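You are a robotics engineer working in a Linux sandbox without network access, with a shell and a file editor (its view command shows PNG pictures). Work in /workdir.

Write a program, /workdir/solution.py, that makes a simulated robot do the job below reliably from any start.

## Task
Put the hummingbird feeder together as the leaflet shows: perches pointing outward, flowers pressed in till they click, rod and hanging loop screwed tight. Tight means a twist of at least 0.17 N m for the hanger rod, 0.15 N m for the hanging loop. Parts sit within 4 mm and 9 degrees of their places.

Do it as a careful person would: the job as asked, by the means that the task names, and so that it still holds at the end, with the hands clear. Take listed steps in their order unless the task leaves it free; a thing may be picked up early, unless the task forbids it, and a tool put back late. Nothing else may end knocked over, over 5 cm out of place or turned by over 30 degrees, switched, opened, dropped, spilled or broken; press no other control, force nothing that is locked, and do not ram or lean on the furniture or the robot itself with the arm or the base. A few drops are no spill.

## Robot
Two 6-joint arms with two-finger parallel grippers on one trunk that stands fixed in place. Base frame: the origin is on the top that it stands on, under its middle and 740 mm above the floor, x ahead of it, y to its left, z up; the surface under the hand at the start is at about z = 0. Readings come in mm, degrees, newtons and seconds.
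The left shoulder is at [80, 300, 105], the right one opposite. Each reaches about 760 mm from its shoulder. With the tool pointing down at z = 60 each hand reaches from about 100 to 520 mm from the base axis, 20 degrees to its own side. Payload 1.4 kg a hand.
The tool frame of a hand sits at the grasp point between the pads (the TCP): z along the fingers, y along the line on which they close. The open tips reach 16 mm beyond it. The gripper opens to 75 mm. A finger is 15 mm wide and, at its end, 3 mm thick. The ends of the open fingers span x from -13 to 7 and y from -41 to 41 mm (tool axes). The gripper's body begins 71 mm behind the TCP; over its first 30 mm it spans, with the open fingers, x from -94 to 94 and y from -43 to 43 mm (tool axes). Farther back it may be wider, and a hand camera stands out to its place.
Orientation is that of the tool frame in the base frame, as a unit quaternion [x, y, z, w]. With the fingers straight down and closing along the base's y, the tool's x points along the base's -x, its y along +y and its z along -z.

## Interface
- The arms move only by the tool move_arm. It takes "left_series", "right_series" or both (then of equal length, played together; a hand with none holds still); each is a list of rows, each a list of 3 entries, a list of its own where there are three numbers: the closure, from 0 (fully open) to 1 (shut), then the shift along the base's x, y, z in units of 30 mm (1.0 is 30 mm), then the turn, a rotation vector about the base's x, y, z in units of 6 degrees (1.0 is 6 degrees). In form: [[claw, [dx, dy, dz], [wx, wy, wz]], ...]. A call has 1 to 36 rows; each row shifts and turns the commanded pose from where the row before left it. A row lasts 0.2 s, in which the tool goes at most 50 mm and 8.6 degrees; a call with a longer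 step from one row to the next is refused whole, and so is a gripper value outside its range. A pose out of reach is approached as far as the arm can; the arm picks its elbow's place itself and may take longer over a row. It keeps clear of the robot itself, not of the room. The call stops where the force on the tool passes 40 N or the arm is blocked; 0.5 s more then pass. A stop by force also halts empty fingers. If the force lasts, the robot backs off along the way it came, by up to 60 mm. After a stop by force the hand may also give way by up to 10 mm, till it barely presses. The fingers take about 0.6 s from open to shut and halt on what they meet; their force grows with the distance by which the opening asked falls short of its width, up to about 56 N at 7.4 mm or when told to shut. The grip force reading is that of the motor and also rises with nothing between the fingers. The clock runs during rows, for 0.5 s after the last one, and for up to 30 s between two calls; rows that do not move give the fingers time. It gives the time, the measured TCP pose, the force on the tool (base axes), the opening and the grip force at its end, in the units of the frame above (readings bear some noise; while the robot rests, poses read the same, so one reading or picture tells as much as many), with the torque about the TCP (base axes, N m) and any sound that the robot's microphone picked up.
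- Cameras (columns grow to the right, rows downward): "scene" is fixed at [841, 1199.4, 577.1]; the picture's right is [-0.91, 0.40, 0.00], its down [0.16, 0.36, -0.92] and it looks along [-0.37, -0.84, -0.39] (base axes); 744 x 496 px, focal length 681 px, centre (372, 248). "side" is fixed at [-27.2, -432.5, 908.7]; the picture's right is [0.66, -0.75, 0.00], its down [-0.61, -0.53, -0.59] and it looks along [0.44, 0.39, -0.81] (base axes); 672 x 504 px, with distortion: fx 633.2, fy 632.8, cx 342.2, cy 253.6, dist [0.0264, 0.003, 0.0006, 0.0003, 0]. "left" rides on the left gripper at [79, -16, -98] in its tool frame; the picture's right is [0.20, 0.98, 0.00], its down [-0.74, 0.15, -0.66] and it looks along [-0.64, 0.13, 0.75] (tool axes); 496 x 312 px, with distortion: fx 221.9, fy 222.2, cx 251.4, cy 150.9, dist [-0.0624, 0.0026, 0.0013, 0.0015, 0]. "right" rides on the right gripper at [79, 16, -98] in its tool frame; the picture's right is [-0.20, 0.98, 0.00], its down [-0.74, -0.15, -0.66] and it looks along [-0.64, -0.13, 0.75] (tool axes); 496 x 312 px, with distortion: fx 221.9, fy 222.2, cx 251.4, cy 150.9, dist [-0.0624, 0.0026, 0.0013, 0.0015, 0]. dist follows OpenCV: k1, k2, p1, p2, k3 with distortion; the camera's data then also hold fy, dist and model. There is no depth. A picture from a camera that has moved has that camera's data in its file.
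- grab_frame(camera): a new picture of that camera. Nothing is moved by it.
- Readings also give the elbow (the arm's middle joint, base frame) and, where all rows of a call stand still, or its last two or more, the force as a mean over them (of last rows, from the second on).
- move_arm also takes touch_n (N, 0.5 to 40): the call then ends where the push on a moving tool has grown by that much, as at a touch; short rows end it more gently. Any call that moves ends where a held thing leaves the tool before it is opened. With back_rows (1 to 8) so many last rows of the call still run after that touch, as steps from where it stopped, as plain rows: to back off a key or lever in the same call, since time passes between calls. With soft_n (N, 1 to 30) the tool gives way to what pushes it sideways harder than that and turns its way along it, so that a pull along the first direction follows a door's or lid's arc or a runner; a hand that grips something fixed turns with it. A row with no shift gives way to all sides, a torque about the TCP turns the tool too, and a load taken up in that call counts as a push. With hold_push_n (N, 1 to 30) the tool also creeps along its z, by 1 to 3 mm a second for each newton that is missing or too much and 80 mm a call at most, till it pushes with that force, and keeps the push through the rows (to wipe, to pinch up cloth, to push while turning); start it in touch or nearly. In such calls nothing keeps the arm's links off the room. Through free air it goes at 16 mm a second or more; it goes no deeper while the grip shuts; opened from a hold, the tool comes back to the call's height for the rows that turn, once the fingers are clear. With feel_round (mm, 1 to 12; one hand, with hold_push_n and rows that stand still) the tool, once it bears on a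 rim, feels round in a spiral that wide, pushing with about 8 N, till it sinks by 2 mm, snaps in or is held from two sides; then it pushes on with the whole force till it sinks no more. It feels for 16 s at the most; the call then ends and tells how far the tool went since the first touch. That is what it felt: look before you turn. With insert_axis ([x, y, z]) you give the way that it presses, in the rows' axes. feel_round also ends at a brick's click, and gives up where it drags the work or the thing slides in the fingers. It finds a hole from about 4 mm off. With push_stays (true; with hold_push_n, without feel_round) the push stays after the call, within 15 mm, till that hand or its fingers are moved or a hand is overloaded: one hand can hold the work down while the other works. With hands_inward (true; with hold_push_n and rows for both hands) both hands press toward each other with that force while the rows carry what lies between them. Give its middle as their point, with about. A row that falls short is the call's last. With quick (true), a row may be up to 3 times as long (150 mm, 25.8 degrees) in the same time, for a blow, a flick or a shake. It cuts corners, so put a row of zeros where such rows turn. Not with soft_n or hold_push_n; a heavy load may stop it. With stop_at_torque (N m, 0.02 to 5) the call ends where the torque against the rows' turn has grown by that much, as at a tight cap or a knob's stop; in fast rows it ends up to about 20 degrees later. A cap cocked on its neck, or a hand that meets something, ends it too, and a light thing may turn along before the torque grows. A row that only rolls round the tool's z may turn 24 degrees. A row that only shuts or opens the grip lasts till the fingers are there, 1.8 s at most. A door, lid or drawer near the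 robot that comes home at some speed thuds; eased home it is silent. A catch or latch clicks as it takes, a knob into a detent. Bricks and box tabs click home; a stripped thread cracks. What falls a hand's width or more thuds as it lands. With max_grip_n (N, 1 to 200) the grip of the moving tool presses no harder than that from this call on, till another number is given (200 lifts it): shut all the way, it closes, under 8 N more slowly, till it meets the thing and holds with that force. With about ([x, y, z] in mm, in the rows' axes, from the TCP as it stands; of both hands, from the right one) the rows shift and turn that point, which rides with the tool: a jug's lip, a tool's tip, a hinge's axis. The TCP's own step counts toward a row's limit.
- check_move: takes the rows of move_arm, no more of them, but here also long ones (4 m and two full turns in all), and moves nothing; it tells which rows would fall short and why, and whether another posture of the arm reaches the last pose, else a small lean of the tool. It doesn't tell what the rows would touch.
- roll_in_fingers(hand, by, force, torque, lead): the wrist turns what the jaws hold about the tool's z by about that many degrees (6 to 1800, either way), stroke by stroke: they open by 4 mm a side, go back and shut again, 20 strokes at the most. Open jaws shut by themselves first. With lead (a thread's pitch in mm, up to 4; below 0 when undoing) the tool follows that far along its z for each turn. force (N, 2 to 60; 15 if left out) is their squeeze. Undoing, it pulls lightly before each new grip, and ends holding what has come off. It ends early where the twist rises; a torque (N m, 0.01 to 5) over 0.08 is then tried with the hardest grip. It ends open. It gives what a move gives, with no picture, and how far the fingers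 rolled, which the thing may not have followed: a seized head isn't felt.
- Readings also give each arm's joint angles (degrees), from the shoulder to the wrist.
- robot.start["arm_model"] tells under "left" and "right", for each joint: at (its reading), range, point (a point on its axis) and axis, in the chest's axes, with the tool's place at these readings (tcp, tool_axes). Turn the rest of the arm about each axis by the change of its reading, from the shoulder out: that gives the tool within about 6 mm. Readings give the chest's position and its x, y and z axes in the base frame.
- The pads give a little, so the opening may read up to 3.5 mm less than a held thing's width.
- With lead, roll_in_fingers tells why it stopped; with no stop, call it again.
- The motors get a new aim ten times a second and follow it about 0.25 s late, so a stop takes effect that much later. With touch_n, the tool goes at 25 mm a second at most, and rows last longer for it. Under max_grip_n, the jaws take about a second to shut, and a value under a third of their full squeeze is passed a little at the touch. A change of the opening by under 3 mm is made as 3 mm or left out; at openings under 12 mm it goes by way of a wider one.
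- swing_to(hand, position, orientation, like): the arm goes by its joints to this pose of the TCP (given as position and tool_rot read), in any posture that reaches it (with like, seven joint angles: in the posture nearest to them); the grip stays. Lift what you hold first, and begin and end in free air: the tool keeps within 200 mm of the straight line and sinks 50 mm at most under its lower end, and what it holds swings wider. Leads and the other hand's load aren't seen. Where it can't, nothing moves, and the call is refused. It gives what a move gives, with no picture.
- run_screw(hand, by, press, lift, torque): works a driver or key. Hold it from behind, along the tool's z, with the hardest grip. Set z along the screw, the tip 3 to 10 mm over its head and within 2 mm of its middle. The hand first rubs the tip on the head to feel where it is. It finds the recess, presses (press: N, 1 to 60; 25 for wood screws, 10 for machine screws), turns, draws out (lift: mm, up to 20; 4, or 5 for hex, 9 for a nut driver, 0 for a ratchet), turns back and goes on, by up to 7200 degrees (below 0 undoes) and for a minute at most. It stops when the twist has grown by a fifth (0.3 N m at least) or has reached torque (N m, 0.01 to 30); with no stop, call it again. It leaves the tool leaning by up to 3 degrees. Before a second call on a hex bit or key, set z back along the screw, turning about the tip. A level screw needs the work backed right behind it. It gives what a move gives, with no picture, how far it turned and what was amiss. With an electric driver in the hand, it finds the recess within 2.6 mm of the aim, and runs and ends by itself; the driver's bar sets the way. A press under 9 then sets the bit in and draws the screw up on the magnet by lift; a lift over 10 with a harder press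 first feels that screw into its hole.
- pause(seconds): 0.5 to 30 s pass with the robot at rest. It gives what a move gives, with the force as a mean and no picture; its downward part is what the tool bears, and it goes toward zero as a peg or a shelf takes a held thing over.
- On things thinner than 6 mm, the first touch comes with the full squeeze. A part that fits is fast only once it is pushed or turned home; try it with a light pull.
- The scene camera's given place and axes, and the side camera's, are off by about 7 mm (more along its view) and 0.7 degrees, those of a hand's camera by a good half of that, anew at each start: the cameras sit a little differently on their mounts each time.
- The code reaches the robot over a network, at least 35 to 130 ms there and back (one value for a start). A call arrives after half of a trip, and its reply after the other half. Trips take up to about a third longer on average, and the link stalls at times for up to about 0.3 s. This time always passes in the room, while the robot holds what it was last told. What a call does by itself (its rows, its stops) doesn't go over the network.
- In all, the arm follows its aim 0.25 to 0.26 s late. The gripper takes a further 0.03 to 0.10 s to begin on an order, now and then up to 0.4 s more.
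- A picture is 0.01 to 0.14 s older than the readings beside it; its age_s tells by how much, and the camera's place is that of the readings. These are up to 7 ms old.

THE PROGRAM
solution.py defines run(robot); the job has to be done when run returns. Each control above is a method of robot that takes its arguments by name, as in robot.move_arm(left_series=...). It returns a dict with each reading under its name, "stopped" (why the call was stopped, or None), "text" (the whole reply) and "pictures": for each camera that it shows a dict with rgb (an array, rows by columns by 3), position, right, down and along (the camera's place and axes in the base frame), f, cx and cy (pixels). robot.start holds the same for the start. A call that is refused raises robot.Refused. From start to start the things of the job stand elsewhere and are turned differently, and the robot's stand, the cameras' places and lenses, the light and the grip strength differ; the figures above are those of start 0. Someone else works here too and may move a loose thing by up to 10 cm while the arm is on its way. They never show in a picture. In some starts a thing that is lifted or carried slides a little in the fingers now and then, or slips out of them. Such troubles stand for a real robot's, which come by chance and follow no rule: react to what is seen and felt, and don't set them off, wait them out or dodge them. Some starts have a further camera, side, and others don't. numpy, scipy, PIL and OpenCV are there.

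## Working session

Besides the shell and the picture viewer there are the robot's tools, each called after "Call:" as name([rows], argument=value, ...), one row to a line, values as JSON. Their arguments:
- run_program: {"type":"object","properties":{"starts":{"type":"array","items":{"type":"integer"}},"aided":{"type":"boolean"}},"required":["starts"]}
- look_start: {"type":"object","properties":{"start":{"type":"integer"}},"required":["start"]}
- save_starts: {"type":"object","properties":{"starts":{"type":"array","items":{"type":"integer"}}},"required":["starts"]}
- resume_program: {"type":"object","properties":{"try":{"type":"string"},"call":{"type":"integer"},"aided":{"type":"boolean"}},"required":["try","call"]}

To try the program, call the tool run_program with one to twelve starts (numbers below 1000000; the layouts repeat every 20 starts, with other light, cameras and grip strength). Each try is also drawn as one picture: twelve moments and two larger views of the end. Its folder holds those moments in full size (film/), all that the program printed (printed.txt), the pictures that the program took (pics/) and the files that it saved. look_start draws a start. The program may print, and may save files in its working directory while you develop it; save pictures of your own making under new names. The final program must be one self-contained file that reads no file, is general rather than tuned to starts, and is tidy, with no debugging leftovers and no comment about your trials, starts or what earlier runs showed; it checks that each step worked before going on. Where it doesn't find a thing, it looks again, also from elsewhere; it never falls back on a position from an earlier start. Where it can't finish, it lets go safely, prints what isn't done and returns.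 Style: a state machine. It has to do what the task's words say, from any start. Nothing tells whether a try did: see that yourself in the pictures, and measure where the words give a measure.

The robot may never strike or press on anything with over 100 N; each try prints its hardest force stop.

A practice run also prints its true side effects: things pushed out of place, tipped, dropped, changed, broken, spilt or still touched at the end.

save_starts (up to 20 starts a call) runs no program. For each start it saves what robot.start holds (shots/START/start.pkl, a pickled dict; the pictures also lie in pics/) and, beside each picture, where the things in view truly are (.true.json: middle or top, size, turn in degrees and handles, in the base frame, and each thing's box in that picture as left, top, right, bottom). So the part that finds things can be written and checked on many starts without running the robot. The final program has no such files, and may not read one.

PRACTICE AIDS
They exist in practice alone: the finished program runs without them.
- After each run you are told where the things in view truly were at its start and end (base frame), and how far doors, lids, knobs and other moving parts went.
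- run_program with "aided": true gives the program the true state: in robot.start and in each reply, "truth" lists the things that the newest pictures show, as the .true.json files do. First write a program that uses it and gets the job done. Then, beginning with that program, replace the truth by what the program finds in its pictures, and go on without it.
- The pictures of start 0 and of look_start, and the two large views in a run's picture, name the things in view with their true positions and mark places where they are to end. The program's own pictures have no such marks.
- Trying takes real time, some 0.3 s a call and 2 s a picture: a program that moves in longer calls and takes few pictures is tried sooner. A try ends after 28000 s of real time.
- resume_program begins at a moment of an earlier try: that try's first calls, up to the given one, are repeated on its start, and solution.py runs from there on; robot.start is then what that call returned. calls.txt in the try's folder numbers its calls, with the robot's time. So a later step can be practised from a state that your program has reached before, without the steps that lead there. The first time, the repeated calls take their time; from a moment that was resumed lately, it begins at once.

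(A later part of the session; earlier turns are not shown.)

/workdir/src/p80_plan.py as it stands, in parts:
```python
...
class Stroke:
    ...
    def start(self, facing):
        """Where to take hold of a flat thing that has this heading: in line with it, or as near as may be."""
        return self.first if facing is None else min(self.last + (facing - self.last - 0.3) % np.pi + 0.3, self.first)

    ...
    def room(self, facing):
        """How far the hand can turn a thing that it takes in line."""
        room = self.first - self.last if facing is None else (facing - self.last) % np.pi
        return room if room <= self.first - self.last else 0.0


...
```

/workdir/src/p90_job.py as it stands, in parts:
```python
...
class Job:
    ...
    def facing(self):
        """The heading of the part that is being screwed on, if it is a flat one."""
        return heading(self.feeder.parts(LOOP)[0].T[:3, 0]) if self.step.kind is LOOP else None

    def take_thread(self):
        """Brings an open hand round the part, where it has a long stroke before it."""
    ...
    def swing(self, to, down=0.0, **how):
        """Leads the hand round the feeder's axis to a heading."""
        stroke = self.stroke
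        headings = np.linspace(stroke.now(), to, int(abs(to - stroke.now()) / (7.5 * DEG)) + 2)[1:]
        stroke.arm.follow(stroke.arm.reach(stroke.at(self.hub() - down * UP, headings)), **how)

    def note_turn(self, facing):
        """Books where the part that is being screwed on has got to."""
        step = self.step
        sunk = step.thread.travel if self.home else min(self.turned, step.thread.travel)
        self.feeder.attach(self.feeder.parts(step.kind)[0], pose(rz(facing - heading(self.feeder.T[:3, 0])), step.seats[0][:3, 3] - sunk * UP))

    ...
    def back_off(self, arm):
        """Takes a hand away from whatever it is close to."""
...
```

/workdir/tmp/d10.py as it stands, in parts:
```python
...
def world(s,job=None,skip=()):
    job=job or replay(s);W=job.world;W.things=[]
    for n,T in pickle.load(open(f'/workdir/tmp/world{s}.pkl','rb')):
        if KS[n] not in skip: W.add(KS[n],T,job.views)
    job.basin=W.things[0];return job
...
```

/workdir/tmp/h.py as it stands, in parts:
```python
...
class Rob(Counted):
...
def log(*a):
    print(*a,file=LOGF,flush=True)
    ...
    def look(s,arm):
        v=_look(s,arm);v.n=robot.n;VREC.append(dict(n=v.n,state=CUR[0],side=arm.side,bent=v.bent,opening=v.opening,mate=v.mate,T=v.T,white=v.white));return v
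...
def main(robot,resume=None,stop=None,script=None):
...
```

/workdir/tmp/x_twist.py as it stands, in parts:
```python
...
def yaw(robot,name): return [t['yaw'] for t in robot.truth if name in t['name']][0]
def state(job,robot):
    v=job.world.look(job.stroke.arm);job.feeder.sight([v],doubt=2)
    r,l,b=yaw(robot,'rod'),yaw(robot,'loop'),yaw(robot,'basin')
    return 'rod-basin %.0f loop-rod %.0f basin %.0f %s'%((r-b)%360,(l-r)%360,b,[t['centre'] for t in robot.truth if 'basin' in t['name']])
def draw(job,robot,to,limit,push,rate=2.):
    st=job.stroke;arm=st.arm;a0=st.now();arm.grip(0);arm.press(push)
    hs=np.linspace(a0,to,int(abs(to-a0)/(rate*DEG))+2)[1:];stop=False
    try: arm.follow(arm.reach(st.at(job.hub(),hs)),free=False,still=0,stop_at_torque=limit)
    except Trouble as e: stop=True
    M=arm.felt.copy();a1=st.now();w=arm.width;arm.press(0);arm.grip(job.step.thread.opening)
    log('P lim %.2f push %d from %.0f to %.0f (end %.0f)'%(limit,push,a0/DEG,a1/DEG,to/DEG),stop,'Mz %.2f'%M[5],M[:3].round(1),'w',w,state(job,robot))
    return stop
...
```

```bash
cd /workdir && cat src/p50_*.py src/p75_*.py
```

```text
# ---------------------------------------------------------------- things and the room they take
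def block(x0, x1, y0, y1, z0, z1, T=np.eye(4)):
    low, high = np.array([x0, y0, z0], float), np.array([x1, y1, z1], float)
    return inv(T @ shift(*(low + high) / 2)), (high - low) / 2, 0.0, np.inf


def drum(r, z0, z1, T=np.eye(4), wall=np.inf):
    return block(-r, r, -r, r, z0, z1, T)[:2] + (r, wall)


def distance_to(solids, points):
    """Signed distance from points to the nearest of some blocks and drums."""
    nearest = np.full(len(points), np.inf)
    for frame, half, rounding, wall in solids:
        x, y, z = (np.abs(apply(frame, points)) - half + (rounding, rounding, 0)).T
        flat = np.hypot(np.maximum(x, 0), np.maximum(y, 0)) + np.minimum(np.maximum(x, y), 0) - rounding
        flat = np.maximum(flat, -flat - wall)
        nearest = np.minimum(nearest, np.hypot(np.maximum(flat, 0), np.maximum(z, 0)) + np.minimum(np.maximum(flat, z), 0))
    return nearest


class Kind:
    """A sort of thing: its mesh for the cameras and its solids for keeping clear of it."""

    def __init__(self, name, mesh, solids, repeat=0, rests=(), handy=1):
        self.name, self.mesh, self.solids, self.material = name, mesh, solids, mesh.material[0]
        self.repeat = repeat   # degrees about its axis after which it looks the same; 0 if it is round
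        self.rests = [unit(up) for up in rests]   # what points up in the ways it lies by itself; the handiest first
        self.handy = handy     # from how many of those it can be mounted
        self.centre = (mesh.V.min(0) + mesh.V.max(0)) / 2
        self.size = np.linalg.norm(mesh.V - self.centre, axis=1).max()
        ends = mesh.V[mesh.edges()[0]]
        points = np.vstack([ends[:, 0] + t * (ends[:, 1] - ends[:, 0]) for t in (0, 0.25, 0.5, 0.75)])
        points = points[np.unique(np.round(points / (self.size / 3.5)), axis=0, return_index=True)[1]]
        self.balls = np.c_[points, np.full(len(points), 2.0)]

    def ups(self, rests):
        """Some rests with their look-alikes."""
        return np.array([rz(turn * DEG) @ up for up in rests for turn in range(0, 360 if up[2] < 0.999 else 1, self.repeat or 60)])


QUARTERS = [pose(rz(k * np.pi / 2)) for k in range(4)]
BASIN = Kind("basin", make_basin(), [drum(71.1, 0, RIM_Z, wall=8), drum(64, 0, 7.8), block(-7, 7, -7, 7, 0, 51.6), drum(3, 0, 67.3)]
             + [block(64, 94.7, -9, 9, 8, SOCKET_Z, T) for T in QUARTERS], 90, [UP])
COVER = Kind("cover", make_cover(), [drum(74.5, 0, 5.7), drum(16.8, 0, 19.4)], 90, [UP, -UP])
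FLOWER = Kind("flower", make_flower(), [drum(4, 0, 12), drum(15.5, 11.9, 20.5)], 72, [UP, -UP, (0.67, 0, 0.74)])
PERCH = Kind("perch", make_perch(), [block(-4, 4, -4, 4, 0, 17), block(-6.6, 6.6, -6.6, 6.6, 17.3, 30.5), block(0, 32, -2.9, 2.9, 23, 28.8),
                                     block(29.1, 34.9, -21, 21, 23, 28.8)], 360, [(-0.61, 0, 0.79), (0.36, 0.93, 0), (0.36, -0.93, 0), (0.09, 0, -1)])
MOAT = Kind("moat", make_moat(), [drum(24.7, 0, 19.6)], 0, [UP, -UP])
ROD = Kind("rod", make_rod(), [drum(12.1, 0, 17), drum(3.8, 0, 72), drum(8.9, 71.6, 74.7), drum(2.8, 0, 106.2)], 0, [UP, (1, 0, -0.05)])
LOOP = Kind("loop", make_loop(), [drum(9.9, 0, 17), drum(16.2, -2.6, 2.6, pose(rx(np.pi / 2), (0, 0, 32.4)), 5.1)], 180, [UP, (0.1, 0.97, -0.2)], 2)
TRAY = Kind("tray", box(-58, 58, -115, 115, 0, 22, WOOD), [block(-58, 58, -115, 115, 0, 22)])
BOARD = Kind("board", box(-25, 25, -85, 85, 0, 12, WOOD), [block(-25, 25, -85, 85, 0, 12)] + [drum(2.5, 0, 21, shift(y=y)) for y in (-60, 60)])
LEAFLET = Kind("leaflet", loft([rect(0, 5, -210, 210, 0), rect(186, 191, -210, 210, 265)], PAPER),
               [block(-4, 150, -214, 214, 0, 335, pose(ry(35 * DEG)))])

# Room that the arms keep out of until the things that may stand in it have been found.
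UNSEEN_PARTS = Kind("low parts", box(0, 900, -800, 800, 0, 45, NOTHING), [block(0, 900, -800, 800, 0, 45)])
UNSEEN_ROD = Kind("rod", box(260, 900, -800, 800, 0, 130, NOTHING), [block(260, 900, -800, 800, 0, 130)])
UNSEEN_LEAFLET = Kind("leaflet", box(485, 900, -800, 800, 0, 280, NOTHING), [block(0, 300, -800, 800, 0, 340, pose(ry(35 * DEG), (485, 0, 0)))])


class Thing:
    """Something on the table. Once it is mounted, place is its pose in the basin's frame."""

    def __init__(self, kind, T):
        self.kind, self.T, self.place, self.tight = kind, T, None, False

    @property
    def centre(self):
        return apply(self.T, self.kind.centre)


STAND = [drum(62, 0, 70), drum(28, 0, 900)] + [solid for T in (shift(60, 300), shift(60, -300))
                                               for solid in (drum(62, 0, 150, T), block(-38, 38, -102, 102, 0, 22, T))]


class World:
    def __init__(self, arms):
        self.arms, self.things = arms, []

    def all(self, kind):
        return [thing for thing in self.things if thing.kind is kind]

    def add(self, kind, T, views):
        self.things.append(Thing(kind, T))
        for view in views:
            view.explain(kind.mesh.at(T))
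        return self.things[-1]

    def meshes_near(self, spot, radius, but=()):
        """The things that may hide something near a spot, as one mesh."""
        meshes = [thing.kind.mesh.at(thing.T) for thing in self.things if thing not in but and thing.kind.material != NOTHING
                  and distance_to(thing.kind.solids, apply(inv(thing.T), [(*spot[:2], 10)]))[0] < radius]
        return union(meshes) if meshes else None

    def drop(self, kind):
        self.things = [thing for thing in self.things if thing.kind is not kind]

    def explain(self, views):
        """Marks in some views what the things found so far account for."""
        for view, thing in itertools.product(views, self.things):
            if thing.kind.material != NOTHING:
                view.explain(thing.kind.mesh.at(thing.T))

    def room(self, points, but=()):
        """The distance from points to the nearest thing or part of the robot's stand."""
        flat = points.reshape(-1, 3)
        distances = [distance_to(thing.kind.solids, apply(inv(thing.T), flat)) for thing in self.things if thing not in but]
        return np.min(distances + [distance_to(STAND, flat)], 0).reshape(points.shape[:-1])

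    def other(self, arm):
        return next(a for a in self.arms if a is not arm)

    def look(self, arm):
        """A view through an arm's camera."""
        view = arm.picture()
        view.mate, view.white = self.other(arm).bent, arm.white
        return self.frame(view)

    def frame(self, view):
        """Works out where a view was taken from and what of the robot is in its way."""
        arm, mate = view.arm, self.other(view.arm)
        view.T = arm.tools(view.bent + arm.offsets)[0] @ arm.mount
        view.blockers = (finger_mesh(view.opening) + jaw_base_mesh(view.opening)).at(inv(arm.mount))
        own = arm.body(view.bent + arm.offsets, np.zeros((0, 4)))[0, :sum(map(len, LINK_BALLS[:2]))]
        view.hide(np.vstack([own, mate.body(view.mate + mate.offsets, hand_balls(mate.side, WIDEST))[0]]))
        return view

    def clearance(self, arm, Q, tool_balls, skip=(), other=True, far=45.0):
        """For each posture, the least distance from the arm to the table, the things and the rest of the robot."""
        balls = arm.body(Q, tool_balls)
        centres, radii = balls[..., :3], balls[..., 3] + 0.4 * np.clip(balls[..., 3] - 4, 0, 10)
        room = np.minimum(centres[..., 2] - radii, far)
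        carried = [a.load for a in self.arms]
        for thing in self.things:
            if thing not in skip and thing not in carried:
                close = ((centres - thing.centre) ** 2).sum(-1) < (thing.kind.size + radii + far) ** 2
                room[close] = np.minimum(room[close], distance_to(thing.kind.solids, apply(inv(thing.T), centres[close])) - radii[close])
        upper, links = len(LINK_BALLS[0]), sum(map(len, LINK_BALLS[:2]))
        close = centres[..., 0] < 125 + radii + far
        close[:, :links] = False
        room[close] = np.minimum(room[close], distance_to(STAND, centres[close]) - radii[close])
        big = links + np.flatnonzero(radii[0, links:] > 8)
        room = np.minimum(room.min(1), ball_gaps(balls[:, big], balls[:, :upper]))
        if other:
            mate = self.other(arm)
            theirs = mate.body(mate.q, mate.balls())
            room = np.minimum(room, ball_gaps(coarse(balls), coarse(theirs)) - 15)
        return room

    def way(self, arm, goal, tool_balls):
        """Corner postures of a way to a goal posture, as high and wide of things as is handy."""
        start = arm.q
        ends = self.clearance(arm, np.array([start, goal]), tool_balls)

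        def strain(a, b, wish):
            """The cost of a leg; infinite if it comes too near anything."""
            Q = np.linspace(a, b, int(np.abs((b - a) * LEVERS).sum() / 16) + 2)
            away = np.abs((Q[:, None] - [start, goal]) * LEVERS).sum(-1)
            need = np.minimum((np.minimum(ends, wish) - 1.5 + 0.005 * (wish - 5) * away).min(1), wish)
            room = self.clearance(arm, Q, tool_balls)
            return np.inf if (room < need).any() else 16 * (1 + 5 * (1 - room / 45)).sum()

        def cost(corners, wish):
            total = 60 * len(corners)
            for a, b in zip([start] + corners, corners):
                total += strain(a, b, wish) if total < np.inf else 0
            return total

        def lifted(q, share):
            return q + share * (RAISED - q) * (0, 1, 1, 0.5, 0, 0)

        def astray(q):
            return np.clip(lifted(q, random.uniform()) + random.normal(0, 0.3, 6) * random.uniform(), LOWEST + 0.1, HIGHEST - 0.1)

        plain = [[goal], [lifted((start + goal) / 2, 0.4), goal]] + [[lifted(start, s), lifted(goal, s), goal] for s in (0.2, 0.45, 1)]
        random = np.random.default_rng(0)
        for wish in (16, 10, 5):
            for batch in range(5):
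                ways = [[astray(start), astray(goal), goal] for _ in range(10)] if batch else plain
                costs = [cost(corners, wish) for corners in ways]
                if min(costs) < np.inf:
                    return ways[int(np.argmin(costs))]
        raise Trouble(f"no free way for the {arm.name} arm")

    def go(self, arm, goal):
        """Takes an arm to a tool pose or a posture through free air."""
        arm.travel(self.way(arm, goal if goal.ndim == 1 else arm.reach(goal), arm.balls()))

    def park(self, arm):
        q = RAISED + (arm.side * 40 * DEG, 0, 0, 0, 0, 0)
        if np.abs(arm.q - q).max() > 8 * DEG:
            self.go(arm, q)


RAISED = np.array([0, -22, 62, 75, 0, 0]) * DEG
LEVERS = np.array([450, 450, 400, 260, 180, 130.0])


def coarse(balls):
    """Fewer balls for the same body: the small ones are thinned out and swollen."""
    small = np.flatnonzero(balls[0, :, 3] <= 8)
    return np.concatenate([np.delete(balls, small, 1), balls[:, small[::5]] + (0, 0, 0, 5)], 1)


def ball_gaps(A, B):
    """The least gap between two sets of balls, for each of a stack of postures."""
    squares = (A[..., :3] ** 2).sum(-1)[..., None] + (B[..., :3] ** 2).sum(-1)[:, None] - 2 * A[..., :3] @ B[..., :3].transpose(0, 2, 1)
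    return (np.sqrt(np.maximum(squares, 0)) - A[..., 3:] - B[:, None, :, 3]).min((1, 2))


# ---------------------------------------------------------------- the feeder as the leaflet shows it
class Thread:
    """How a screwed part is turned: how high and deep the pads hold it, how wide it is there, and how far it goes down."""

    def __init__(self, height, depth, width, opening, squeeze, travel):
        self.height, self.depth, self.width, self.opening = height, depth, width, opening
        self.squeeze, self.travel = squeeze, travel


class Step:
    """A kind of part, its seats on what carries it, and the turn (degrees) after which it fits there again.

    It meets its socket touch mm above the seat, and could bump into something for lead mm above that."""

    def __init__(self, kind, carrier, seats, turn, touch, lead=0.0, thread=None):
        self.kind, self.carrier, self.seats, self.touch, self.lead, self.thread = kind, carrier, seats, touch, lead, thread
        self.turns = spins(2, np.arange(0, 360, turn) * DEG)
        self.rise = touch + lead + 18


STEPS = [Step(PERCH, BASIN, [T @ shift(SOCKET_R, 0, 9) for T in QUARTERS], 360, 16.9),
         Step(COVER, BASIN, [shift(z=RIM_Z)], 90, 17.5, 15.7),
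         Step(FLOWER, COVER, [T @ shift(PORT_R, 0, -4.7) for T in QUARTERS], 15, 10.6),
         Step(ROD, BASIN, [shift(z=59.7)], 15, 8.3, thread=Thread(63.5, 9, 24.2, 40, 40, 6.0)),
         Step(MOAT, BASIN, [shift(z=128.8)], 15, 32.0),
         Step(LOOP, BASIN, [shift(z=152.6)], 15, 8.2, thread=Thread(196, 3, 5.1, 46, 10, 3.2))]


class Feeder:
    """The basin and the parts that are on it so far."""

    def __init__(self, world, basin):
        self.world, self.basin = world, basin
        basin.place = np.eye(4)

    @property
    def T(self):
        return self.basin.T

    def parts(self, kind=None):
        return [thing for thing in self.world.things if thing.place is not None and kind in (None, thing.kind)]

    def loose(self, kind):
        return [thing for thing in self.world.all(kind) if thing.place is None]

    def mesh(self, but=()):
        return union([thing.kind.mesh.at(thing.place) for thing in self.parts() if thing not in but])

    def move_to(self, T):
        for thing in self.parts():
            thing.T = T @ thing.place

    def attach(self, thing, place):
        thing.place, thing.T = place, self.T @ place

    def free_seats(self, step):
        """The seats of a step that are still empty, in the frame of what carries them."""
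        carrier = self.parts(step.carrier)[0]
        return [seat for seat in step.seats if all(gap(carrier.place @ seat, thing.place)[0] > 20 for thing in self.parts(step.kind))]

    def seats(self, step):
        """All poses in which a part may go on in a step, in the frame of what carries it."""
        return np.vstack([seat @ step.turns for seat in self.free_seats(step)])

    def goals(self, step):
        return self.parts(step.carrier)[0].T @ self.seats(step)

    def steps_left(self):
        return [step for step in STEPS if sum(thing.tight or not step.thread for thing in self.parts(step.kind)) < len(step.seats)]

    def sight(self, views, others=None, doubt=4.0):
        """Corrects the feeder's pose by some views; tells whether they bear it out."""
        mesh, prior = self.mesh(), levelled(self.T)
        info = spread((doubt, doubt, 1), (0.5, 0.5, doubt / 2))
        found = fit(views, mesh, self.T, info, others, prior=prior, centre=BASIN.centre, most=400)
        if found.score < 0.6 and found.seen > 60:
            again = fit(views, mesh, best_shift(views[0], mesh, self.T, 24, others), info / 9, others, 16, prior, BASIN.centre, 400)
            found = again if again.score > found.score + 0.1 else found
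        if found.score > 0.45:
            self.move_to(found.T)
        return found.score > 0.45 or found.seen < 60

    def sight_cover(self, views, others):
        """The cover has a little play on its post, which shifts the flowers' holes."""
        cover = self.parts(COVER)[0]
        riders = [cover] + self.parts(FLOWER)
        mesh = union([thing.kind.mesh.at(inv(cover.T) @ thing.T) for thing in riders])
        found = fit(views, mesh, cover.T, spread((0.5, 0.5, 0.1), (0.05, 0.05, 2)), self.mesh(riders).at(self.T) + others, 4, most=500)
        turn = pose(rz(heading((inv(cover.T) @ found.T)[:3, 0])))
        for thing in riders:
            self.attach(thing, turn @ thing.place)
```

```bash
cd /workdir && cat src/p80_*.py src/p15_*.py tmp/h.py tmp/x_twist.py
```

```text
# ---------------------------------------------------------------- choosing how to hold and where to put
def jaws_at(depth):
    """The tool's pose in the frame of the spot that its pads hold, so deep beyond the TCP."""
    return shift(1 + 0.4 * (9 - depth), 0, -depth)


class Grip:
    """All ways to hold a part at one spot across some directions about an axis, as tool poses in the part's frame."""

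    def __init__(self, kind, spot, across, width, depth=9.0, squeeze=25, lean=180, price=0.0, axis=UP):
        self.spot, self.width, self.squeeze, self.price = spot, width, squeeze, price
        pitches = spins(1, np.arange(-lean, lean + 0.1, 7.5) * DEG)
        tools = np.vstack([pose(align(UP, axis) @ rz(a * DEG) @ DOWNWARD, spot) @ pitches @ jaws_at(depth) for a in across])
        balls = carry(tools, hand_balls(0, width + 5))
        self.tools = tools[(distance_to(kind.solids, balls[..., :3].reshape(-1, 3)).reshape(len(tools), -1) - balls[..., 3]).min(1) > 0.5]


ALL_ROUND = range(0, 360, 15)
FIRM_GRIPS = {BASIN: [Grip(BASIN, (0, 0, 42), (0, 90, 180, 270), 14, squeeze=45, lean=30)],
              PERCH: [Grip(PERCH, (0, 0, 24), (0, 180), 13.3, squeeze=30), Grip(PERCH, (14.2, 0, 25.9), (90, 270), 41.4, 7, price=2)],
              COVER: [Grip(COVER, (0, 0, 14), ALL_ROUND, 33.5, squeeze=45, lean=45)],
              FLOWER: [Grip(FLOWER, (0, 0, 16.6), ALL_ROUND, 30, 11.5, 50)],
              ROD: [Grip(ROD, (0, 0, 85), ALL_ROUND, 5.5, 7, 40, lean=37.5), Grip(ROD, (0, 0, 8), ALL_ROUND, 24.2, squeeze=50, price=2)],
              MOAT: [Grip(MOAT, (0, 0, 11), ALL_ROUND, 49.4, squeeze=45)],
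              LOOP: [Grip(LOOP, (0, 0, 7), ALL_ROUND, 19.7, squeeze=40)]}
# Grips that do for laying a part down elsewhere, but not for putting it in.
LOOSE_GRIPS = {PERCH: [Grip(PERCH, (32, y, 25.9), range(0, 360, 30), 5.7, price=4, axis=Y_AXIS * np.sign(y)) for y in (-14, 14)],
               FLOWER: [Grip(FLOWER, (0, 0, 6), ALL_ROUND, 8, 11, price=1)],
               MOAT: [Grip(MOAT, (0, 23.2, 13), (0, 180), 3, lean=30, price=6)],
               LOOP: [Grip(LOOP, (0, 0, 32.4), ALL_ROUND, 32.4, 11, 40, price=4, axis=Y_AXIS)]
               + [Grip(LOOP, (0, 0, 32.4) + ry(a * DEG) @ (0, 0, 13.65), (a, a + 180), 5.1, 11, 40, price=5, axis=Y_AXIS) for a in (-90, -45, 45, 90)]}
LIFT, SLACK = 35.0, 12.0   # how high a thing is lifted straight up; how much wider than it the jaws open
BASIN_WEIGHT = 11.0


def reach_cost(arm, tools, width, rise):
    """How awkward it is for an arm to come straight down to each of some tool poses; infinite where it can't."""
    cost, balls = np.full(tools.shape[:-2], np.inf), hand_balls(arm.side, width)
    fair = tools[..., 2, 2] < -0.15
    fair[fair] = (tools[fair][:, 2] @ np.c_[balls[:, :3], np.ones(len(balls))].T - balls[:, 3]).min(1) > 0.3
    tools = tools[fair]
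    room = np.minimum(room_in_joints(arm.reach(tools)), room_in_joints(arm.reach(shift(z=rise) @ tools)))
    cost[fair] = np.where(room > 3, 4 * np.exp(-np.maximum(room, 0) / 8) + (np.arccos(-tools[:, 2, 2].clip(-1, 1)) / (40 * DEG)) ** 2, np.inf)
    return cost


def crowding(world, arm, tools, width, rise, skip=()):
    """How near an arm comes to things on the way down to each of some tool poses, as a cost."""
    if not len(tools):
        return np.zeros(0)
    room = [world.clearance(arm, arm.reach(shift(z=z) @ tools), hand_balls(arm.side, width), skip, False, 12) for z in (0, 4, 12, 22, rise)]
    return np.where(np.min(room, 0) > 0.3, 5 * np.exp(-np.maximum(np.min(room[1:], 0), 0) / 2.5), np.inf)


def fits(opening, width):
    """Whether the opening of shut fingers suits a width; the pads give a little."""
    return max(width - 5, width / 2) < opening < width + 3.5


def taking_costs(world, arm, thing, grip, tools, below=np.inf):
    """The cost of taking a thing with each of some tool poses in its frame; those above a limit are left infinite."""
    costs = reach_cost(arm, thing.T @ tools, grip.width + SLACK, LIFT) + grip.price
    costs[costs >= below] = np.inf
    costs[costs < below] += crowding(world, arm, thing.T @ tools[costs < below], grip.width + SLACK, LIFT)
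    return costs


def cheapest_end(world, arm, thing, tools, prices, grip, rise):
    """The least cost of setting a thing down with the tool at one of some poses, each with its price, and that pose's index."""
    cost = reach_cost(arm, tools, grip.width + 8, rise) + prices
    order, best = np.argsort(cost)[:min(900, int(np.isfinite(cost).sum()))], (np.inf, None)
    for first in range(0, len(order), 100):
        batch = order[first:first + 100]
        if cost[batch[0]] > best[0] - 0.5:
            break
        total = cost[batch] + crowding(world, arm, tools[batch], grip.width + 8, rise, [thing])
        best = min(best, (total.min(), batch[total.argmin()]), key=lambda pair: pair[0])
    return best


class Move:
    """An arm takes a thing with its tool at a pose in the thing's frame, and brings it to a goal."""

    def __init__(self, cost=np.inf, arm=None, thing=None, grip=None, tool=None, goal=None):
        self.cost, self.arm, self.thing, self.grip, self.tool, self.goal = cost, arm, thing, grip, tool, goal
        self.mounts = False   # whether the goal is the part's seat


def handiest(moves):
    return min(moves, key=lambda move: move.cost, default=Move())


def plan_move(world, thing, goals, prices=None, rise=LIFT, firm=True):
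    """The handiest move of a thing to one of some goals, each with its price."""
    best, prices = Move(), np.zeros(len(goals)) if prices is None else prices
    order = np.argsort(prices)
    for arm, grip in itertools.product(world.arms, FIRM_GRIPS[thing.kind] + ([] if firm else LOOSE_GRIPS.get(thing.kind, []))):
        taking = taking_costs(world, arm, thing, grip, grip.tools, best.cost)
        tools, taking = grip.tools[taking < best.cost], taking[taking < best.cost]
        for some in np.array_split(order, len(goals) * len(tools) // 60000 + 1):
            if len(tools) and len(some) and prices[some[0]] + taking.min() < best.cost - 0.5:
                cost, k = cheapest_end(world, arm, thing, (goals[some, None] @ tools).reshape(-1, 4, 4), (prices[some, None] + taking).ravel(), grip, rise)
                if cost < best.cost:
                    best = Move(cost, arm, thing, grip, tools[k % len(tools)], goals[some[k // len(tools)]])
    return best


def basin_sites(world, basin, own):
    """Poses for the basin that both arms reach well and that leave room all round, with their prices."""
    grid = np.array(list(itertools.product(np.arange(190, 440, 10), np.arange(-150, 151, 10))), float)
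    sites = np.vstack([basin.T[None]] + [[pose(rz(heading(basin.T[:3, 0]) + turn * DEG), (x, y, 0)) for x, y in grid] for turn in range(-45, 45, 15)])
    perch = [(x, y, 0) for x, y in ((82, 10), (82, -10), (98, 18), (98, -18), (120, 0), (120, 22), (120, -22))]
    points = np.vstack([circle(r, 0, r // 3) for r in (12, 32, 52, 72)] + [apply(T, perch) for T in QUARTERS])
    points = points @ sites[:, :3, :3].transpose(0, 2, 1) + sites[:, None, :3, 3]
    room = sample(world.room(on_table(10), own).astype(np.float32), ((points[..., :2] - TABLE[0, 0]) / SPACING)[..., ::-1]).min(1)
    prices = np.where(room > 6, 8 * np.exp(-np.maximum(room, 0) / 12), np.inf) + np.linalg.norm(sites[:, :2, 3] - basin.T[:2, 3], axis=1) / 400
    prices += (np.maximum(260 - sites[:, 0, 3], 0) / 40) ** 2
    for arm in world.arms:
        prices += (np.maximum(np.linalg.norm(sites[:, :2, 3] - arm.foot, axis=1) - 370, 0) / 35) ** 2
    prices[1:] += 1.5
    best = np.argsort(prices)[:30]
    return sites[best], prices[best]


def free_spots(world, thing):
    """Clear places on the table, not far from a thing: some that are handy for either arm, and one for both."""
    room = world.room(on_table(8), [thing]) - thing.kind.size
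    clear = (room > 8) * (np.abs(TABLE[..., 1]) < 380) * (TABLE[..., 0] > 140) * (TABLE[..., 0] < 540)
    price = 6 * np.exp(-np.maximum(room, 0) / 25) + np.linalg.norm(TABLE - thing.centre[:2], axis=-1) / 250
    left, right = (((np.linalg.norm(TABLE - arm.foot, axis=-1) - 300) / 110) ** 2 for arm in world.arms)
    cells = [cell for far, count in ((left, 2), (right, 2), (2 * np.maximum(left, right), 1))
             for cell in peaks(clear / (1 + price + far), 90, 0, count)]
    return np.array([TABLE[cell] for cell in cells]).reshape(-1, 2)


def laid(kind, turns, spots, height):
    """Poses of a part that is turned in some ways, with its lowest point at a height over some spots."""
    poses = turns.copy()
    poses[..., :2, 3] = -(poses[..., :2, :3] @ kind.centre)
    poses[..., 2, 3] = height - (poses[..., 2, :3] @ kind.mesh.V.T).min(-1)
    return np.array([shift(*spot) @ poses for spot in spots])


def lying(ups):
    """Turns about the vertical of a part that has each of some of its directions pointing up."""
    return (spins(2, np.arange(0, 360, 30) * DEG) @ np.array([pose(align(up, UP)) for up in ups])[:, None]).reshape(-1, 4, 4)


def onward_costs(world, thing, poses, goals, rise):
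    """For poses in which a part might lie, the cost of the handiest move from there to a goal."""
    shape, poses = poses.shape[:-2], poses.reshape(-1, 4, 4)
    best = np.full(len(poses), np.inf)
    for arm, grip in itertools.product(world.arms, FIRM_GRIPS[thing.kind]):
        ends = goals[:, None] @ grip.tools
        cost = reach_cost(arm, ends, grip.width + 8, rise)
        ends, cost = ends[cost.argmin(0), np.arange(len(grip.tools))], cost.min(0) + grip.price
        cost[cost < np.inf] += crowding(world, arm, ends[cost < np.inf], grip.width + 8, rise, [thing])
        cost = cost + reach_cost(arm, poses[:, None] @ grip.tools, grip.width + SLACK, LIFT)
        takes, cost = poses @ grip.tools[cost.argmin(1)], cost.min(1)
        cost[cost < np.inf] += crowding(world, arm, takes[cost < np.inf], grip.width + SLACK, LIFT, [thing])
        best = np.minimum(best, cost)
    return best.reshape(shape)


def handy_layouts(world, thing, goals, rise):
    """Ways to lay a part down so that it settles where one move takes it to a goal, with their prices."""
    kind, spots = thing.kind, free_spots(world, thing)
    rests = lying(kind.ups(kind.rests[:kind.handy]))
    tips = np.array([(0, 0, 0)] + [tip for angle in (10, 20) for tip in circle(angle * DEG, 0, 6)])
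    poses = laid(kind, np.array([pose(rotation(tip)) @ rests for tip in tips]), spots, 1.5)
    settled = laid(kind, spins(2, np.array([-10, 10]) * DEG)[:, None] @ rests, spots, 0)
    prices = onward_costs(world, thing, settled, goals, rise).sum(1, keepdims=True) + np.linalg.norm(tips, axis=1)[:, None] / (8 * DEG)
    return poses[prices < np.inf], prices[prices < np.inf]


def turned_layouts(world, thing):
    """Ways to lay a part down that are priced by how far they leave it from its handiest rest."""
    kind, now = thing.kind, thing.T[2, :3]
    best = max(kind.ups(kind.rests[:1]), key=lambda up: up @ now)
    ups = np.vstack([now, best, spread_directions(300)])
    poses = laid(kind, lying(ups[(ups @ best >= now @ best - 1e-6) & (ups @ now > -0.35)]), free_spots(world, thing), 1.5).reshape(-1, 4, 4)
    return poses, 20 + np.arccos(np.clip(poses[:, 2, :3] @ best, -1, 1)) / (6 * DEG)


def or_dropped(poses, prices):
    """Adds the same poses a little higher up, for when the fingers reach below the part."""
    return np.vstack([poses, shift(z=7) @ poses]), np.r_[prices, prices + 1.5]


class Stroke:
    """Tool poses, 5 degrees apart and clockwise, through which an arm can turn a thing that stands on the feeder's axis."""

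    def __init__(self, arm, headings, tool):
        self.arm, self.first, self.last, self.tool = arm, headings[0], headings[0] - 5 * DEG * (len(headings) - 1), tool

    def at(self, spot, headings):
        return shift(*spot) @ spins(2, np.atleast_1d(headings)) @ self.tool

    def start(self, facing):
        """Where to take hold of a flat thing that has this heading: in line with it, or as near as may be."""
        return self.first if facing is None else min(self.last + (facing - self.last - 0.3) % np.pi + 0.3, self.first)

    def now(self):
        """The heading at which the hand stands."""
        middle = (self.first + self.last) / 2
        return middle + wrap(heading((self.arm.pose @ inv(self.tool))[:3, 0]) - middle)

    def room(self, facing):
        """How far the hand can turn a thing that it takes in line."""
        room = self.first - self.last if facing is None else (facing - self.last) % np.pi
        return room if room <= self.first - self.last else 0.0


def plan_strokes(world, spot, depth, width):
    strokes, headings = [], np.arange(180, -180, -5) * DEG
    for arm, lean in itertools.product(world.arms, (17, 22, 30, 40, 50, -20, -30, -40, -50)):
        tool = pose(ry(lean * DEG) @ DOWNWARD) @ jaws_at(depth)
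        tools = shift(*spot) @ spins(2, headings) @ tool
        fair = np.min([room_in_joints(arm.reach(shift(z=z) @ tools)) for z in (4, -7)], 0) > 4
        if fair.any():
            fair[fair] = world.clearance(arm, arm.reach(tools[fair]), hand_balls(arm.side, width), other=False, far=12) > 1
            for first in np.flatnonzero(fair & ~np.roll(fair, 1)):
                strokes.append(Stroke(arm, np.roll(headings, -first)[:np.roll(fair, -first).argmin()], tool))
    return strokes


# ---------------------------------------------------------------- the parts (mm, each standing on z = 0)
SOCKET_R, SOCKET_Z, PORT_R, RIM_Z = 86.1, 25.9, 50.1, 34.1


def make_basin():
    bowl = lathe([(56, 0), (64, 7.4), (71.1, 29), (71.1, RIM_Z), (63.3, RIM_Z), (63.5, 7.8)], GREEN, 40)
    socket = [rect(SOCKET_R - 4.3, SOCKET_R + 4.3, -4.3, 4.3, z) for z in (SOCKET_Z, 10)]
    lug = loft([rect(64, 94.7, -8.85, 8.85, z) for z in (8, SOCKET_Z)] + socket, GREEN)
    return bowl + fourfold(lug) + box(-7, 7, -7, 7, 2, 51.6, GREEN) + lathe([(2.85, 50), (2.85, 66.5), (2, 67.3)], BRASS, 12)


def make_cover():
    rings = [circle(74.5, 0, 40), circle(74.5, 5.7, 40), circle(16.8, 5.7, 40), circle(16.8, 19.4, 40), square(14.7, 19.4, 40), square(14.7, 0, 40)]
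    return loft(rings, RED, True) + fourfold(lathe([(4.8, 5.2), (4.8, 5.73)], HOLE, 12).at(shift(PORT_R)))


def make_flower():
    a = np.arange(40) * 9 * DEG
    off = wrap(a, 72 * DEG)
    r = 8.26 * np.cos(off) + np.sqrt(8.0 ** 2 - (8.26 * np.sin(off)) ** 2)
    petals = loft([np.c_[r * np.cos(a), r * np.sin(a), 0 * a + z] for z in (11.9, 20.3)], YELLOW)
    return petals + lathe([(2.8, 0), (4, 3.5), (4, 13)], YELLOW, 12) + lathe([(5.7, 19), (5.7, 20.7)], ORANGE, 12)


def make_perch():
    peg = loft([rect(-s, s, -s, s, z) for s, z in ((2.7, 0), (4.0, 3.2), (4.0, 18))], BLACK)
    arm = lathe([(2.85, 0), (2.85, 32)], BLACK, 10).at(pose(ry(np.pi / 2), (0, 0, 25.9)))
    bar = lathe([(2.85, -21), (2.85, 21)], BLACK, 10).at(pose(rx(np.pi / 2), (32, 0, 25.9)))
    return peg + box(-6.55, 6.55, -6.65, 6.65, 17.3, 30.5, BLACK) + arm + bar


def make_moat():
    return lathe([(22.7, 0), (24.7, 1.8), (24.7, 19.6), (21.7, 19.6), (21.9, 3.5), (7.1, 3.5), (7.1, 19.5), (3.1, 19.5), (3.1, 0)], COPPER, 28, True)


def make_rod():
    return lathe([(12.1, 0), (12.1, 14.4), (3.75, 20.8), (3.75, 71.6), (8.85, 71.6), (8.85, 74.7), (2.75, 74.7), (2.75, 106.2)], BRASS, 16)


def make_loop():
    a = np.arange(8) * np.pi / 4
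    ring = lathe(list(zip(13.65 + 2.55 * np.cos(a), 2.55 * np.sin(a))), BRASS, 16, True).at(pose(rx(np.pi / 2), (0, 0, 32.4)))
    return lathe([(3.1, 10), (3.1, 0), (9.85, 0), (9.85, 13.6), (3.4, 19.8)], BRASS, 16) + ring


# dev harness around Job: logging, state pickles, overlay pictures
from xlib import *
import dev,io,traceback
STATES='begin decide find_basin calibrate_arms take_stock search find_feeder_again choose_site choose_part approach grasp lay_down line_up enter push_home check_part take_thread screw tighten inspect recover'.split()
def statics():
    D={}
    for n,v in vars(dev).items():
        if isinstance(v,Kind): D['K'+n]=v
    for nm,G in (('F',FIRM_GRIPS),('L',LOOSE_GRIPS)):
        for k,L in G.items():
            for i,g in enumerate(L): D[f'G{nm}{k.name}{i}']=g
    return D
def save_job(job,name):
    D={id(v):k for k,v in statics().items()};D[id(job.robot)]='robot'
    class P(pickle.Pickler):
        def persistent_id(s,o): return D.get(id(o))
    d={k:v for k,v in job.__dict__.items() if not callable(v) or k=='robot'}
    if len(d['views'])>3: d['views']=[]
    R=[a.reply for a in job.arms]
    for a in job.arms: a.reply={k:v for k,v in a.reply.items() if k!='pictures'}
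    for v in d['views']: v._maps={}
    with open(name,'wb') as f: P(f).dump(d)
def load_job(robot,name):
    D=statics();D['robot']=robot
    class U(pickle.Unpickler):
        def persistent_load(s,k): return D[k]
    job=Job(robot);job.__dict__.update(U(open(name,'rb')).load());return job
class Rob(Counted):
    clock=0
    def __getattr__(s,k):
        def f(**a):
            s.n+=1;s.last=getattr(s.r,k)(**a)
            s.clock=s.last.get('clock',s.clock)
            if s.last.get('truth'): s.truth=s.last['truth']
            if s.last.get('heard'): log('  heard',s.last['heard'])
            if s.last.get('stopped'): log('  STOP',s.last['stopped'][:140])
            return s.last
        return f
LOGF=None
def log(*a):
    print(*a,file=LOGF,flush=True)
FITS={};CUR=['',0];VREC=[]
def hook(job,robot):
    _fit=dev.fit
    def fit(views,mesh,T,*a,**k):
        f=_fit(views,mesh,T,*a,**k)
        if CUR[0] not in('find_basin','calibrate_arms','take_stock') and views:
            for v in views[:3]:
                if hasattr(v,'n'): FITS.setdefault(v.n,[v,CUR[0],{}])[2][len(mesh.V)]=(mesh,f.T,f.score)
            c=(mesh.V.min(0)+mesh.V.max(0))/2
            log('    fit',names.get(id(mesh),'asm'),'v%s'%[getattr(v,'n',0) for v in views],'s %.2f seen %d'%(f.score,f.seen),'d',(difference(f.T,T,c)*[1,1,1,57.3,57.3,57.3]).round(1))
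        return f
    names={id(k.mesh):k.name for k in KN.values()};dev.fit=fit
    _look=World.look
    def look(s,arm):
        v=_look(s,arm);v.n=robot.n;VREC.append(dict(n=v.n,state=CUR[0],side=arm.side,bent=v.bent,opening=v.opening,mate=v.mate,T=v.T,white=v.white));return v
    World.look=look
    def wrap_(cls,name,after):
        g=getattr(cls,name)
        def w(s,*a,**k):
            r=g(s,*a,**k);after(s,r,*a,**k);return r
        setattr(cls,name,w)
    def hgt(arm):
        return ' h %.1f'%job.height(arm) if CUR[0] in('enter','push_home') and arm.load else ''
    wrap_(Arm,'grip',lambda s,r,w,q=200:log('   grip',round(w),'->',s.width,'g',s.reply[s.name+'_grasp_force']))
    wrap_(Arm,'hover',lambda s,r,T,tip,*a:log('   hover miss',s.miss(tip,apply(T,tip))[:2].round(1),'n',robot.n,hgt(s)))
    wrap_(Arm,'nod',lambda s,r,tip,h:log('   nod to %.1f at %.1f'%(h,apply(s.pose,tip)[2]),'F',s.felt[:3].round(1),hgt(s)))
    wrap_(Arm,'press',lambda s,r,f,*a:log('   press',f,'F',s.felt[:3].round(1),hgt(s)))
    wrap_(Arm,'stir',lambda s,r,*a:log('   stir',a,'F',s.felt[:3].round(1),hgt(s)))
    wrap_(Arm,'line',lambda s,r,T,*a,**k:log('   line err',(s.pose-T)[:3,3].round(1),'F',s.felt[:3].round(1),hgt(s)))
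    wrap_(Job,'swing',lambda s,r,to,*a,**k:log('   swing to %.0f at %.0f'%(to/DEG,s.stroke.now()/DEG),'F',s.stroke.arm.felt[:3].round(1),'Mz %.2f'%s.stroke.arm.felt[5],'z %.1f'%s.stroke.arm.pose[2,3]))
    wrap_(Job,'measure',lambda s,r,arm,d:log('   rel',(inv(s.goal())@arm.pose@arm.hold)[:3,3].round(1),(rotvec((inv(s.goal())@arm.pose@arm.hold)[:3,:3])/DEG).round(1),'miss',arm.miss(arm.hold[:3,3],s.goal(s.step.touch)[:3,3])[:2].round(1)))
    def state(name):
        g=getattr(Job,name)
        def w(s):
            if name=='decide': return g(s)
            CUR[0]=name;t=time.process_time()
            log('%s call %d t %.0f'%(name,robot.n,robot.clock))
            if name not in('begin','find_basin','calibrate_arms','take_stock'): save_job(s,f'st/{robot.n}_{name}.pkl')
            try: r=g(s)
            except (Trouble,robot.Refused) as e: log('  TROUBLE',e);raise
            m=s.move
            if name in('choose_part','choose_site') and m.arm: log('  plan',m.thing.kind.name,m.thing.centre.round(),m.thing.T[2,:3],m.arm.name,'mount' if m.mounts else 'lay','w',m.grip.width,'cost %.1f'%m.cost,'tilts %d %d'%tuple(np.arccos(-(T@m.tool)[2,2])/DEG for T in (m.thing.T,m.goal)),'to',m.goal[:3,3].round())
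            if name=='take_stock': log('  stock',[(k.name,len(s.world.all(k))) for k,n in WANTED+[(TRAY,1),(BOARD,1),(LEAFLET,1)] if len(s.world.all(k))!=n],'leads',s.leads)
            if name in('check_part','tighten','lay_down') or name=='screw':
                th=m.thing;c=apply(th.T,TC[th.kind.name]);L=[t for t in getattr(robot,'truth',[]) if KN.get(t['name']) is th.kind] if 'truth' in robot.__dict__ else []
                if L: t_=min(L,key=lambda t:norm(c-t['centre']));log('  truth',t_['centre'],t_['yaw'],t_['tilt'],'mine',c.round(1))
            if time.process_time()-t>3: log('  cpu %.0f'%(time.process_time()-t))
            if STOP and STOP(s,name): return None
            return r
        w.__name__=name;setattr(Job,name,w)
    for n in STATES: state(n)
STOP=None
def pictures():
    P=[]
    for n,(v,st_,D) in sorted(FITS.items()):
        L=sorted(D.values(),key=lambda d:len(d[0].V));small=L[0]
        P.append(label(overlay(v,[(m,T) for m,T,_ in L],half=None if len(L)==1 else 95,size=240,centre=None if len(L)==1 else v.project(apply(small[1],small[0].V.mean(0)))[0]),'%d %s '%(n,st_[:6])+' '.join('%.2f'%d[2] for d in L)))
    for k in range(0,len(P),40): mont(P[k:k+40],'m%d.png'%(k//40),8)
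def main(robot,resume=None,stop=None,script=None):
    global LOGF,STOP
    LOGF=open('log.txt','w');STOP=stop;os.makedirs('st',exist_ok=True);robot=Rob(robot)
    if resume:
        f=glob.glob(f'/workdir/runs/{resume[0]}_start*/st/{resume[1]}_{resume[2]}.pkl') if '_' not in resume[0] else [f'/workdir/runs/{resume[0]}/st/{resume[1]}_{resume[2]}.pkl']
        job=load_job(robot,f[0]);robot.n=resume[1];Job.begin=lambda s:getattr(s,resume[2])
    else: job=Job(robot)
    hook(job,robot)
    try: script(job,robot) if script else job.run()
    except Exception: log(traceback.format_exc());print(traceback.format_exc()[-700:])
    finally:
        log('end call %d t %.0f'%(robot.n,robot.clock));pickle.dump(VREC,open('vrec.pkl','wb'));pictures()
from h import *
import h
def yaw(robot,name): return [t['yaw'] for t in robot.truth if name in t['name']][0]
def state(job,robot):
    v=job.world.look(job.stroke.arm);job.feeder.sight([v],doubt=2)
    r,l,b=yaw(robot,'rod'),yaw(robot,'loop'),yaw(robot,'basin')
    return 'rod-basin %.0f loop-rod %.0f basin %.0f %s'%((r-b)%360,(l-r)%360,b,[t['centre'] for t in robot.truth if 'basin' in t['name']])
def draw(job,robot,to,limit,push,rate=2.):
    st=job.stroke;arm=st.arm;a0=st.now();arm.grip(0);arm.press(push)
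    hs=np.linspace(a0,to,int(abs(to-a0)/(rate*DEG))+2)[1:];stop=False
    try: arm.follow(arm.reach(st.at(job.hub(),hs)),free=False,still=0,stop_at_torque=limit)
    except Trouble as e: stop=True
    M=arm.felt.copy();a1=st.now();w=arm.width;arm.press(0);arm.grip(job.step.thread.opening)
    log('P lim %.2f push %d from %.0f to %.0f (end %.0f)'%(limit,push,a0/DEG,a1/DEG,to/DEG),stop,'Mz %.2f'%M[5],M[:3].round(1),'w',w,state(job,robot))
    return stop
def script(job,robot):
    W=job.world;R=job.move.arm;L=W.other(R)
    R.line(moved(R.pose,30*UP));W.park(R)
    rod=job.feeder.parts(ROD)[0];rod.tight=False
    ps=dev.plan_strokes;dev.plan_strokes=lambda *a:[s for s in ps(*a) if s.arm is L and (s.tool@(1,0,0,0))[2]>0]
    job.take_thread();st=job.stroke;log('stroke',st.first/DEG,st.last/DEG,st.tool[:3,:3])
    job.swing(st.last+5*DEG);log(state(job,robot));draw(job,robot,st.last+40*DEG,2,10,4)
    for lim in (.12,.2,.25,.3,.35):
        job.swing(st.first);draw(job,robot,st.last,lim,10)
    job.back_off(L);rod.tight=True;dev.plan_strokes=ps
    s=job.line_up
    while s.__name__!='tighten': s=s()
    log(state(job,robot));loop=job.feeder.parts(LOOP)[0]
    for lim,push in ((.2,10),(.25,10),(.3,10),(.35,14),(.4,14),(.5,20),(.6,20),(.7,25),(.8,25),(.9,25),(1,25),(1.2,25)):
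        job.note_turn(yaw(robot,'loop')*DEG)
        if job.stroke.room(job.facing())<25*DEG: job.back_off(job.stroke.arm);job.take_thread()
        st=job.stroke;job.swing(st.start(job.facing()))
        draw(job,robot,max(st.last,st.now()-35*DEG),lim,push)
        if 'crack' in st.arm.heard: break
```

```bash
cd /workdir && ls runs | tail -8; ls runs/038_start6 runs/038_start6/st; tail -5 runs/038_start6/calls.txt | cut -c1-200; grep -n "tighten" -A32 runs/038_start6/log.txt | cut -c1-170 | head -70; grep "^P\|rod-basin\|stroke" runs/040_start6/log.txt | cut -c1-220
```

```text
034_start18
034_start19
035_start6
036_start6
037_start6
038_start6
039_start6
040_start6
runs/038_start6:
calls.txt
film
film.png
log.txt
m0.png
pics
printed.txt
solution.py
st
vrec.pkl

runs/038_start6/st:
1018_inspect.pkl
894_enter.pkl
903_enter.pkl
912_enter.pkl
920_push_home.pkl
925_check_part.pkl
926_approach.pkl
926_choose_part.pkl
929_grasp.pkl
936_line_up.pkl
938_enter.pkl
944_push_home.pkl
949_check_part.pkl
956_take_thread.pkl
960_screw.pkl
965_screw.pkl
970_screw.pkl
975_screw.pkl
980_screw.pkl
985_screw.pkl
990_screw.pkl
994_take_thread.pkl
998_tighten.pkl
1022 2263.9 s grab_frame
1023 2267.1 s move_arm
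1024 2267.2 s grab_frame
1025 2275.7 s move_arm
1026 2277.3 s move_arm
141:tighten call 998 t 2226
142-   swing to 22 at 22 F [0.5 2.4 0.6] Mz -0.07 z 198.6
143-   swing to 14 at 15 F [-0.5 -1.6 -2.1] Mz 0.03 z 196.4
144-   grip 0 -> 4.8 g 52.2
145-   swing to 11 at 13 F [ 0.4 -1.5  7.2] Mz 0.16 z 197.2
146-   swing to 8 at 10 F [-0.4 -1.7  7.1] Mz 0.18 z 197.1
147-   swing to 5 at 7 F [ 0.7 -1.9  7.9] Mz 0.21 z 197.1
148-   swing to 2 at 4 F [ 0.2 -2.1  7.6] Mz 0.22 z 197.2
149-   swing to -1 at 1 F [ 0.4 -2.2  7. ] Mz 0.22 z 197.1
150-   swing to -4 at -2 F [ 0.7 -1.9  7.4] Mz 0.27 z 197.1
151-   swing to -7 at -5 F [ 1.4 -2.2  7.9] Mz 0.29 z 196.9
152-   swing to -10 at -8 F [ 0.4 -2.5  7. ] Mz 0.27 z 196.7
153-   swing to -13 at -11 F [ 0.6 -2.2  7. ] Mz 0.32 z 196.7
154-   swing to -16 at -14 F [ 0.4 -2.9  7.2] Mz 0.29 z 196.6
155-   swing to -19 at -16 F [-0.4 -4.1  8.4] Mz 0.32 z 196.7
156-   swing to -22 at -19 F [-3.6 -7.1  8.9] Mz 0.14 z 196.6
157-   swing to -25 at -22 F [-2.9 -9.5  9.3] Mz 0.09 z 198.7
158-   swing to -28 at -24 F [-3.2 -8.6 10.2] Mz 0.03 z 200.6
159-   press 0 F [-2.2 -3.1 -0. ] 
160-   grip 46 -> 45.8 g 0.6
161-  truth [234.0, -27.0, 174.0] 159.0 0 mine [237.6 -30.  174.7]
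162-inspect call 1018 t 2253
163-    fit asm v[1020, 1022, 1024] s 0.68 seen 5433 d [-2.5  1.8  0.8 -0.1 -0.2 -6.6]
164-    fit perch v[1020, 1022, 1024] s 0.78 seen 394 d [ 0.2 -0.9 -1.2  0.4  0.3 -0.7]
165-    fit perch v[1020, 1022, 1024] s 0.84 seen 333 d [-0.2  0.6 -1.1 -1.4 -1.7 -0.5]
166-    fit perch v[1020, 1022, 1024] s 0.91 seen 243 d [ 1.3 -1.3 -0.6 -2.5  0.6 -0.7]
167-    fit perch v[1020, 1022, 1024] s 0.92 seen 199 d [-0.2 -0.3 -0.  -1.9  0.2 -0.9]
168-    fit flower v[1020, 1022, 1024] s 0.74 seen 210 d [-0.8  0.4  0.9  0.6 -1.5 -0.6]
169-    fit flower v[1020, 1022, 1024] s 0.83 seen 370 d [-0.2 -0.   0.9  2.7 -0.4  2. ]
170-    fit flower v[1020, 1022, 1024] s 0.83 seen 379 d [ 0.5  0.9  1.5  2.8 -1.5  0.8]
171-    fit flower v[1020, 1022, 1024] s 0.79 seen 306 d [-0.3  1.4  1.2  2.4 -0.2  0.9]
172-end call 1026 t 2277
stroke 59.99999999999999 4.999999999999995 [[-0.96  0.   -0.29]
rod-basin 117 loop-rod 287 basin -164 [[238.0, -30.0, 34.0]]
P lim 2.00 push 10 from 10 to 44 (end 45) False Mz -0.08 [ 0.  -1.4 10.5] w 23.0 rod-basin 150 loop-rod 254 basin -164 [[238.0, -30.0, 34.0]]
P lim 0.12 push 10 from 60 to 41 (end 5) True Mz -0.03 [0.8 0.6 1.6] w 23.0 rod-basin 130 loop-rod 274 basin -164 [[238.0, -30.0, 34.0]]
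P lim 0.20 push 10 from 61 to 55 (end 5) True Mz 0.06 [0.2 0.9 0.3] w 23.0 rod-basin 124 loop-rod 280 basin -164 [[238.0, -30.0, 34.0]]
P lim 0.25 push 10 from 61 to 55 (end 5) True Mz 0.05 [-0.9  1.1  0. ] w 22.6 rod-basin 118 loop-rod 286 basin -164 [[238.0, -30.0, 34.0]]
P lim 0.30 push 10 from 60 to 56 (end 5) True Mz 0.01 [0.2 0.  1.4] w 22.6 rod-basin 118 loop-rod 286 basin -164 [[238.0, -30.0, 34.0]]
P lim 0.35 push 10 from 61 to 56 (end 5) True Mz 0.07 [-0.1  0.4  1.6] w 22.6 rod-basin 118 loop-rod 286 basin -164 [[239.0, -30.0, 34.0]]
```

```bash
cd /workdir && cat > tmp/x_twist2.py <<'EOF'
from x_twist import *
def script(job,robot):
    job.world.look(job.stroke.arm)
    log(state(job,robot))
    for lim,push in ((.15,10),(.2,10),(.25,10),(.3,10),(.3,10),(.35,14),(.4,14),(.45,18),(.5,20),(.6,20),(.7,25),(.8,25),(.9,25),(1,25),(1.2,25)):
        job.note_turn(yaw(robot,'loop')*DEG)
        if job.stroke.room(job.facing())<25*DEG: job.back_off(job.stroke.arm);job.take_thread()
        st=job.stroke;s0=min(st.start(job.facing()),st.first-6*DEG);job.swing(s0+6*DEG,still=0);job.swing(s0)
        draw(job,robot,max(st.last,st.now()-45*DEG),lim,push)
        if 'crack' in st.arm.heard: break
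EOF
cat > solution.py <<'EOF'
import sys;sys.path.insert(0,'/workdir/tmp')
import h,x_twist2
def run(robot): h.main(robot,resume=('038',998,'tighten'),script=x_twist2.script)
EOF
```

```text
(no output)
```

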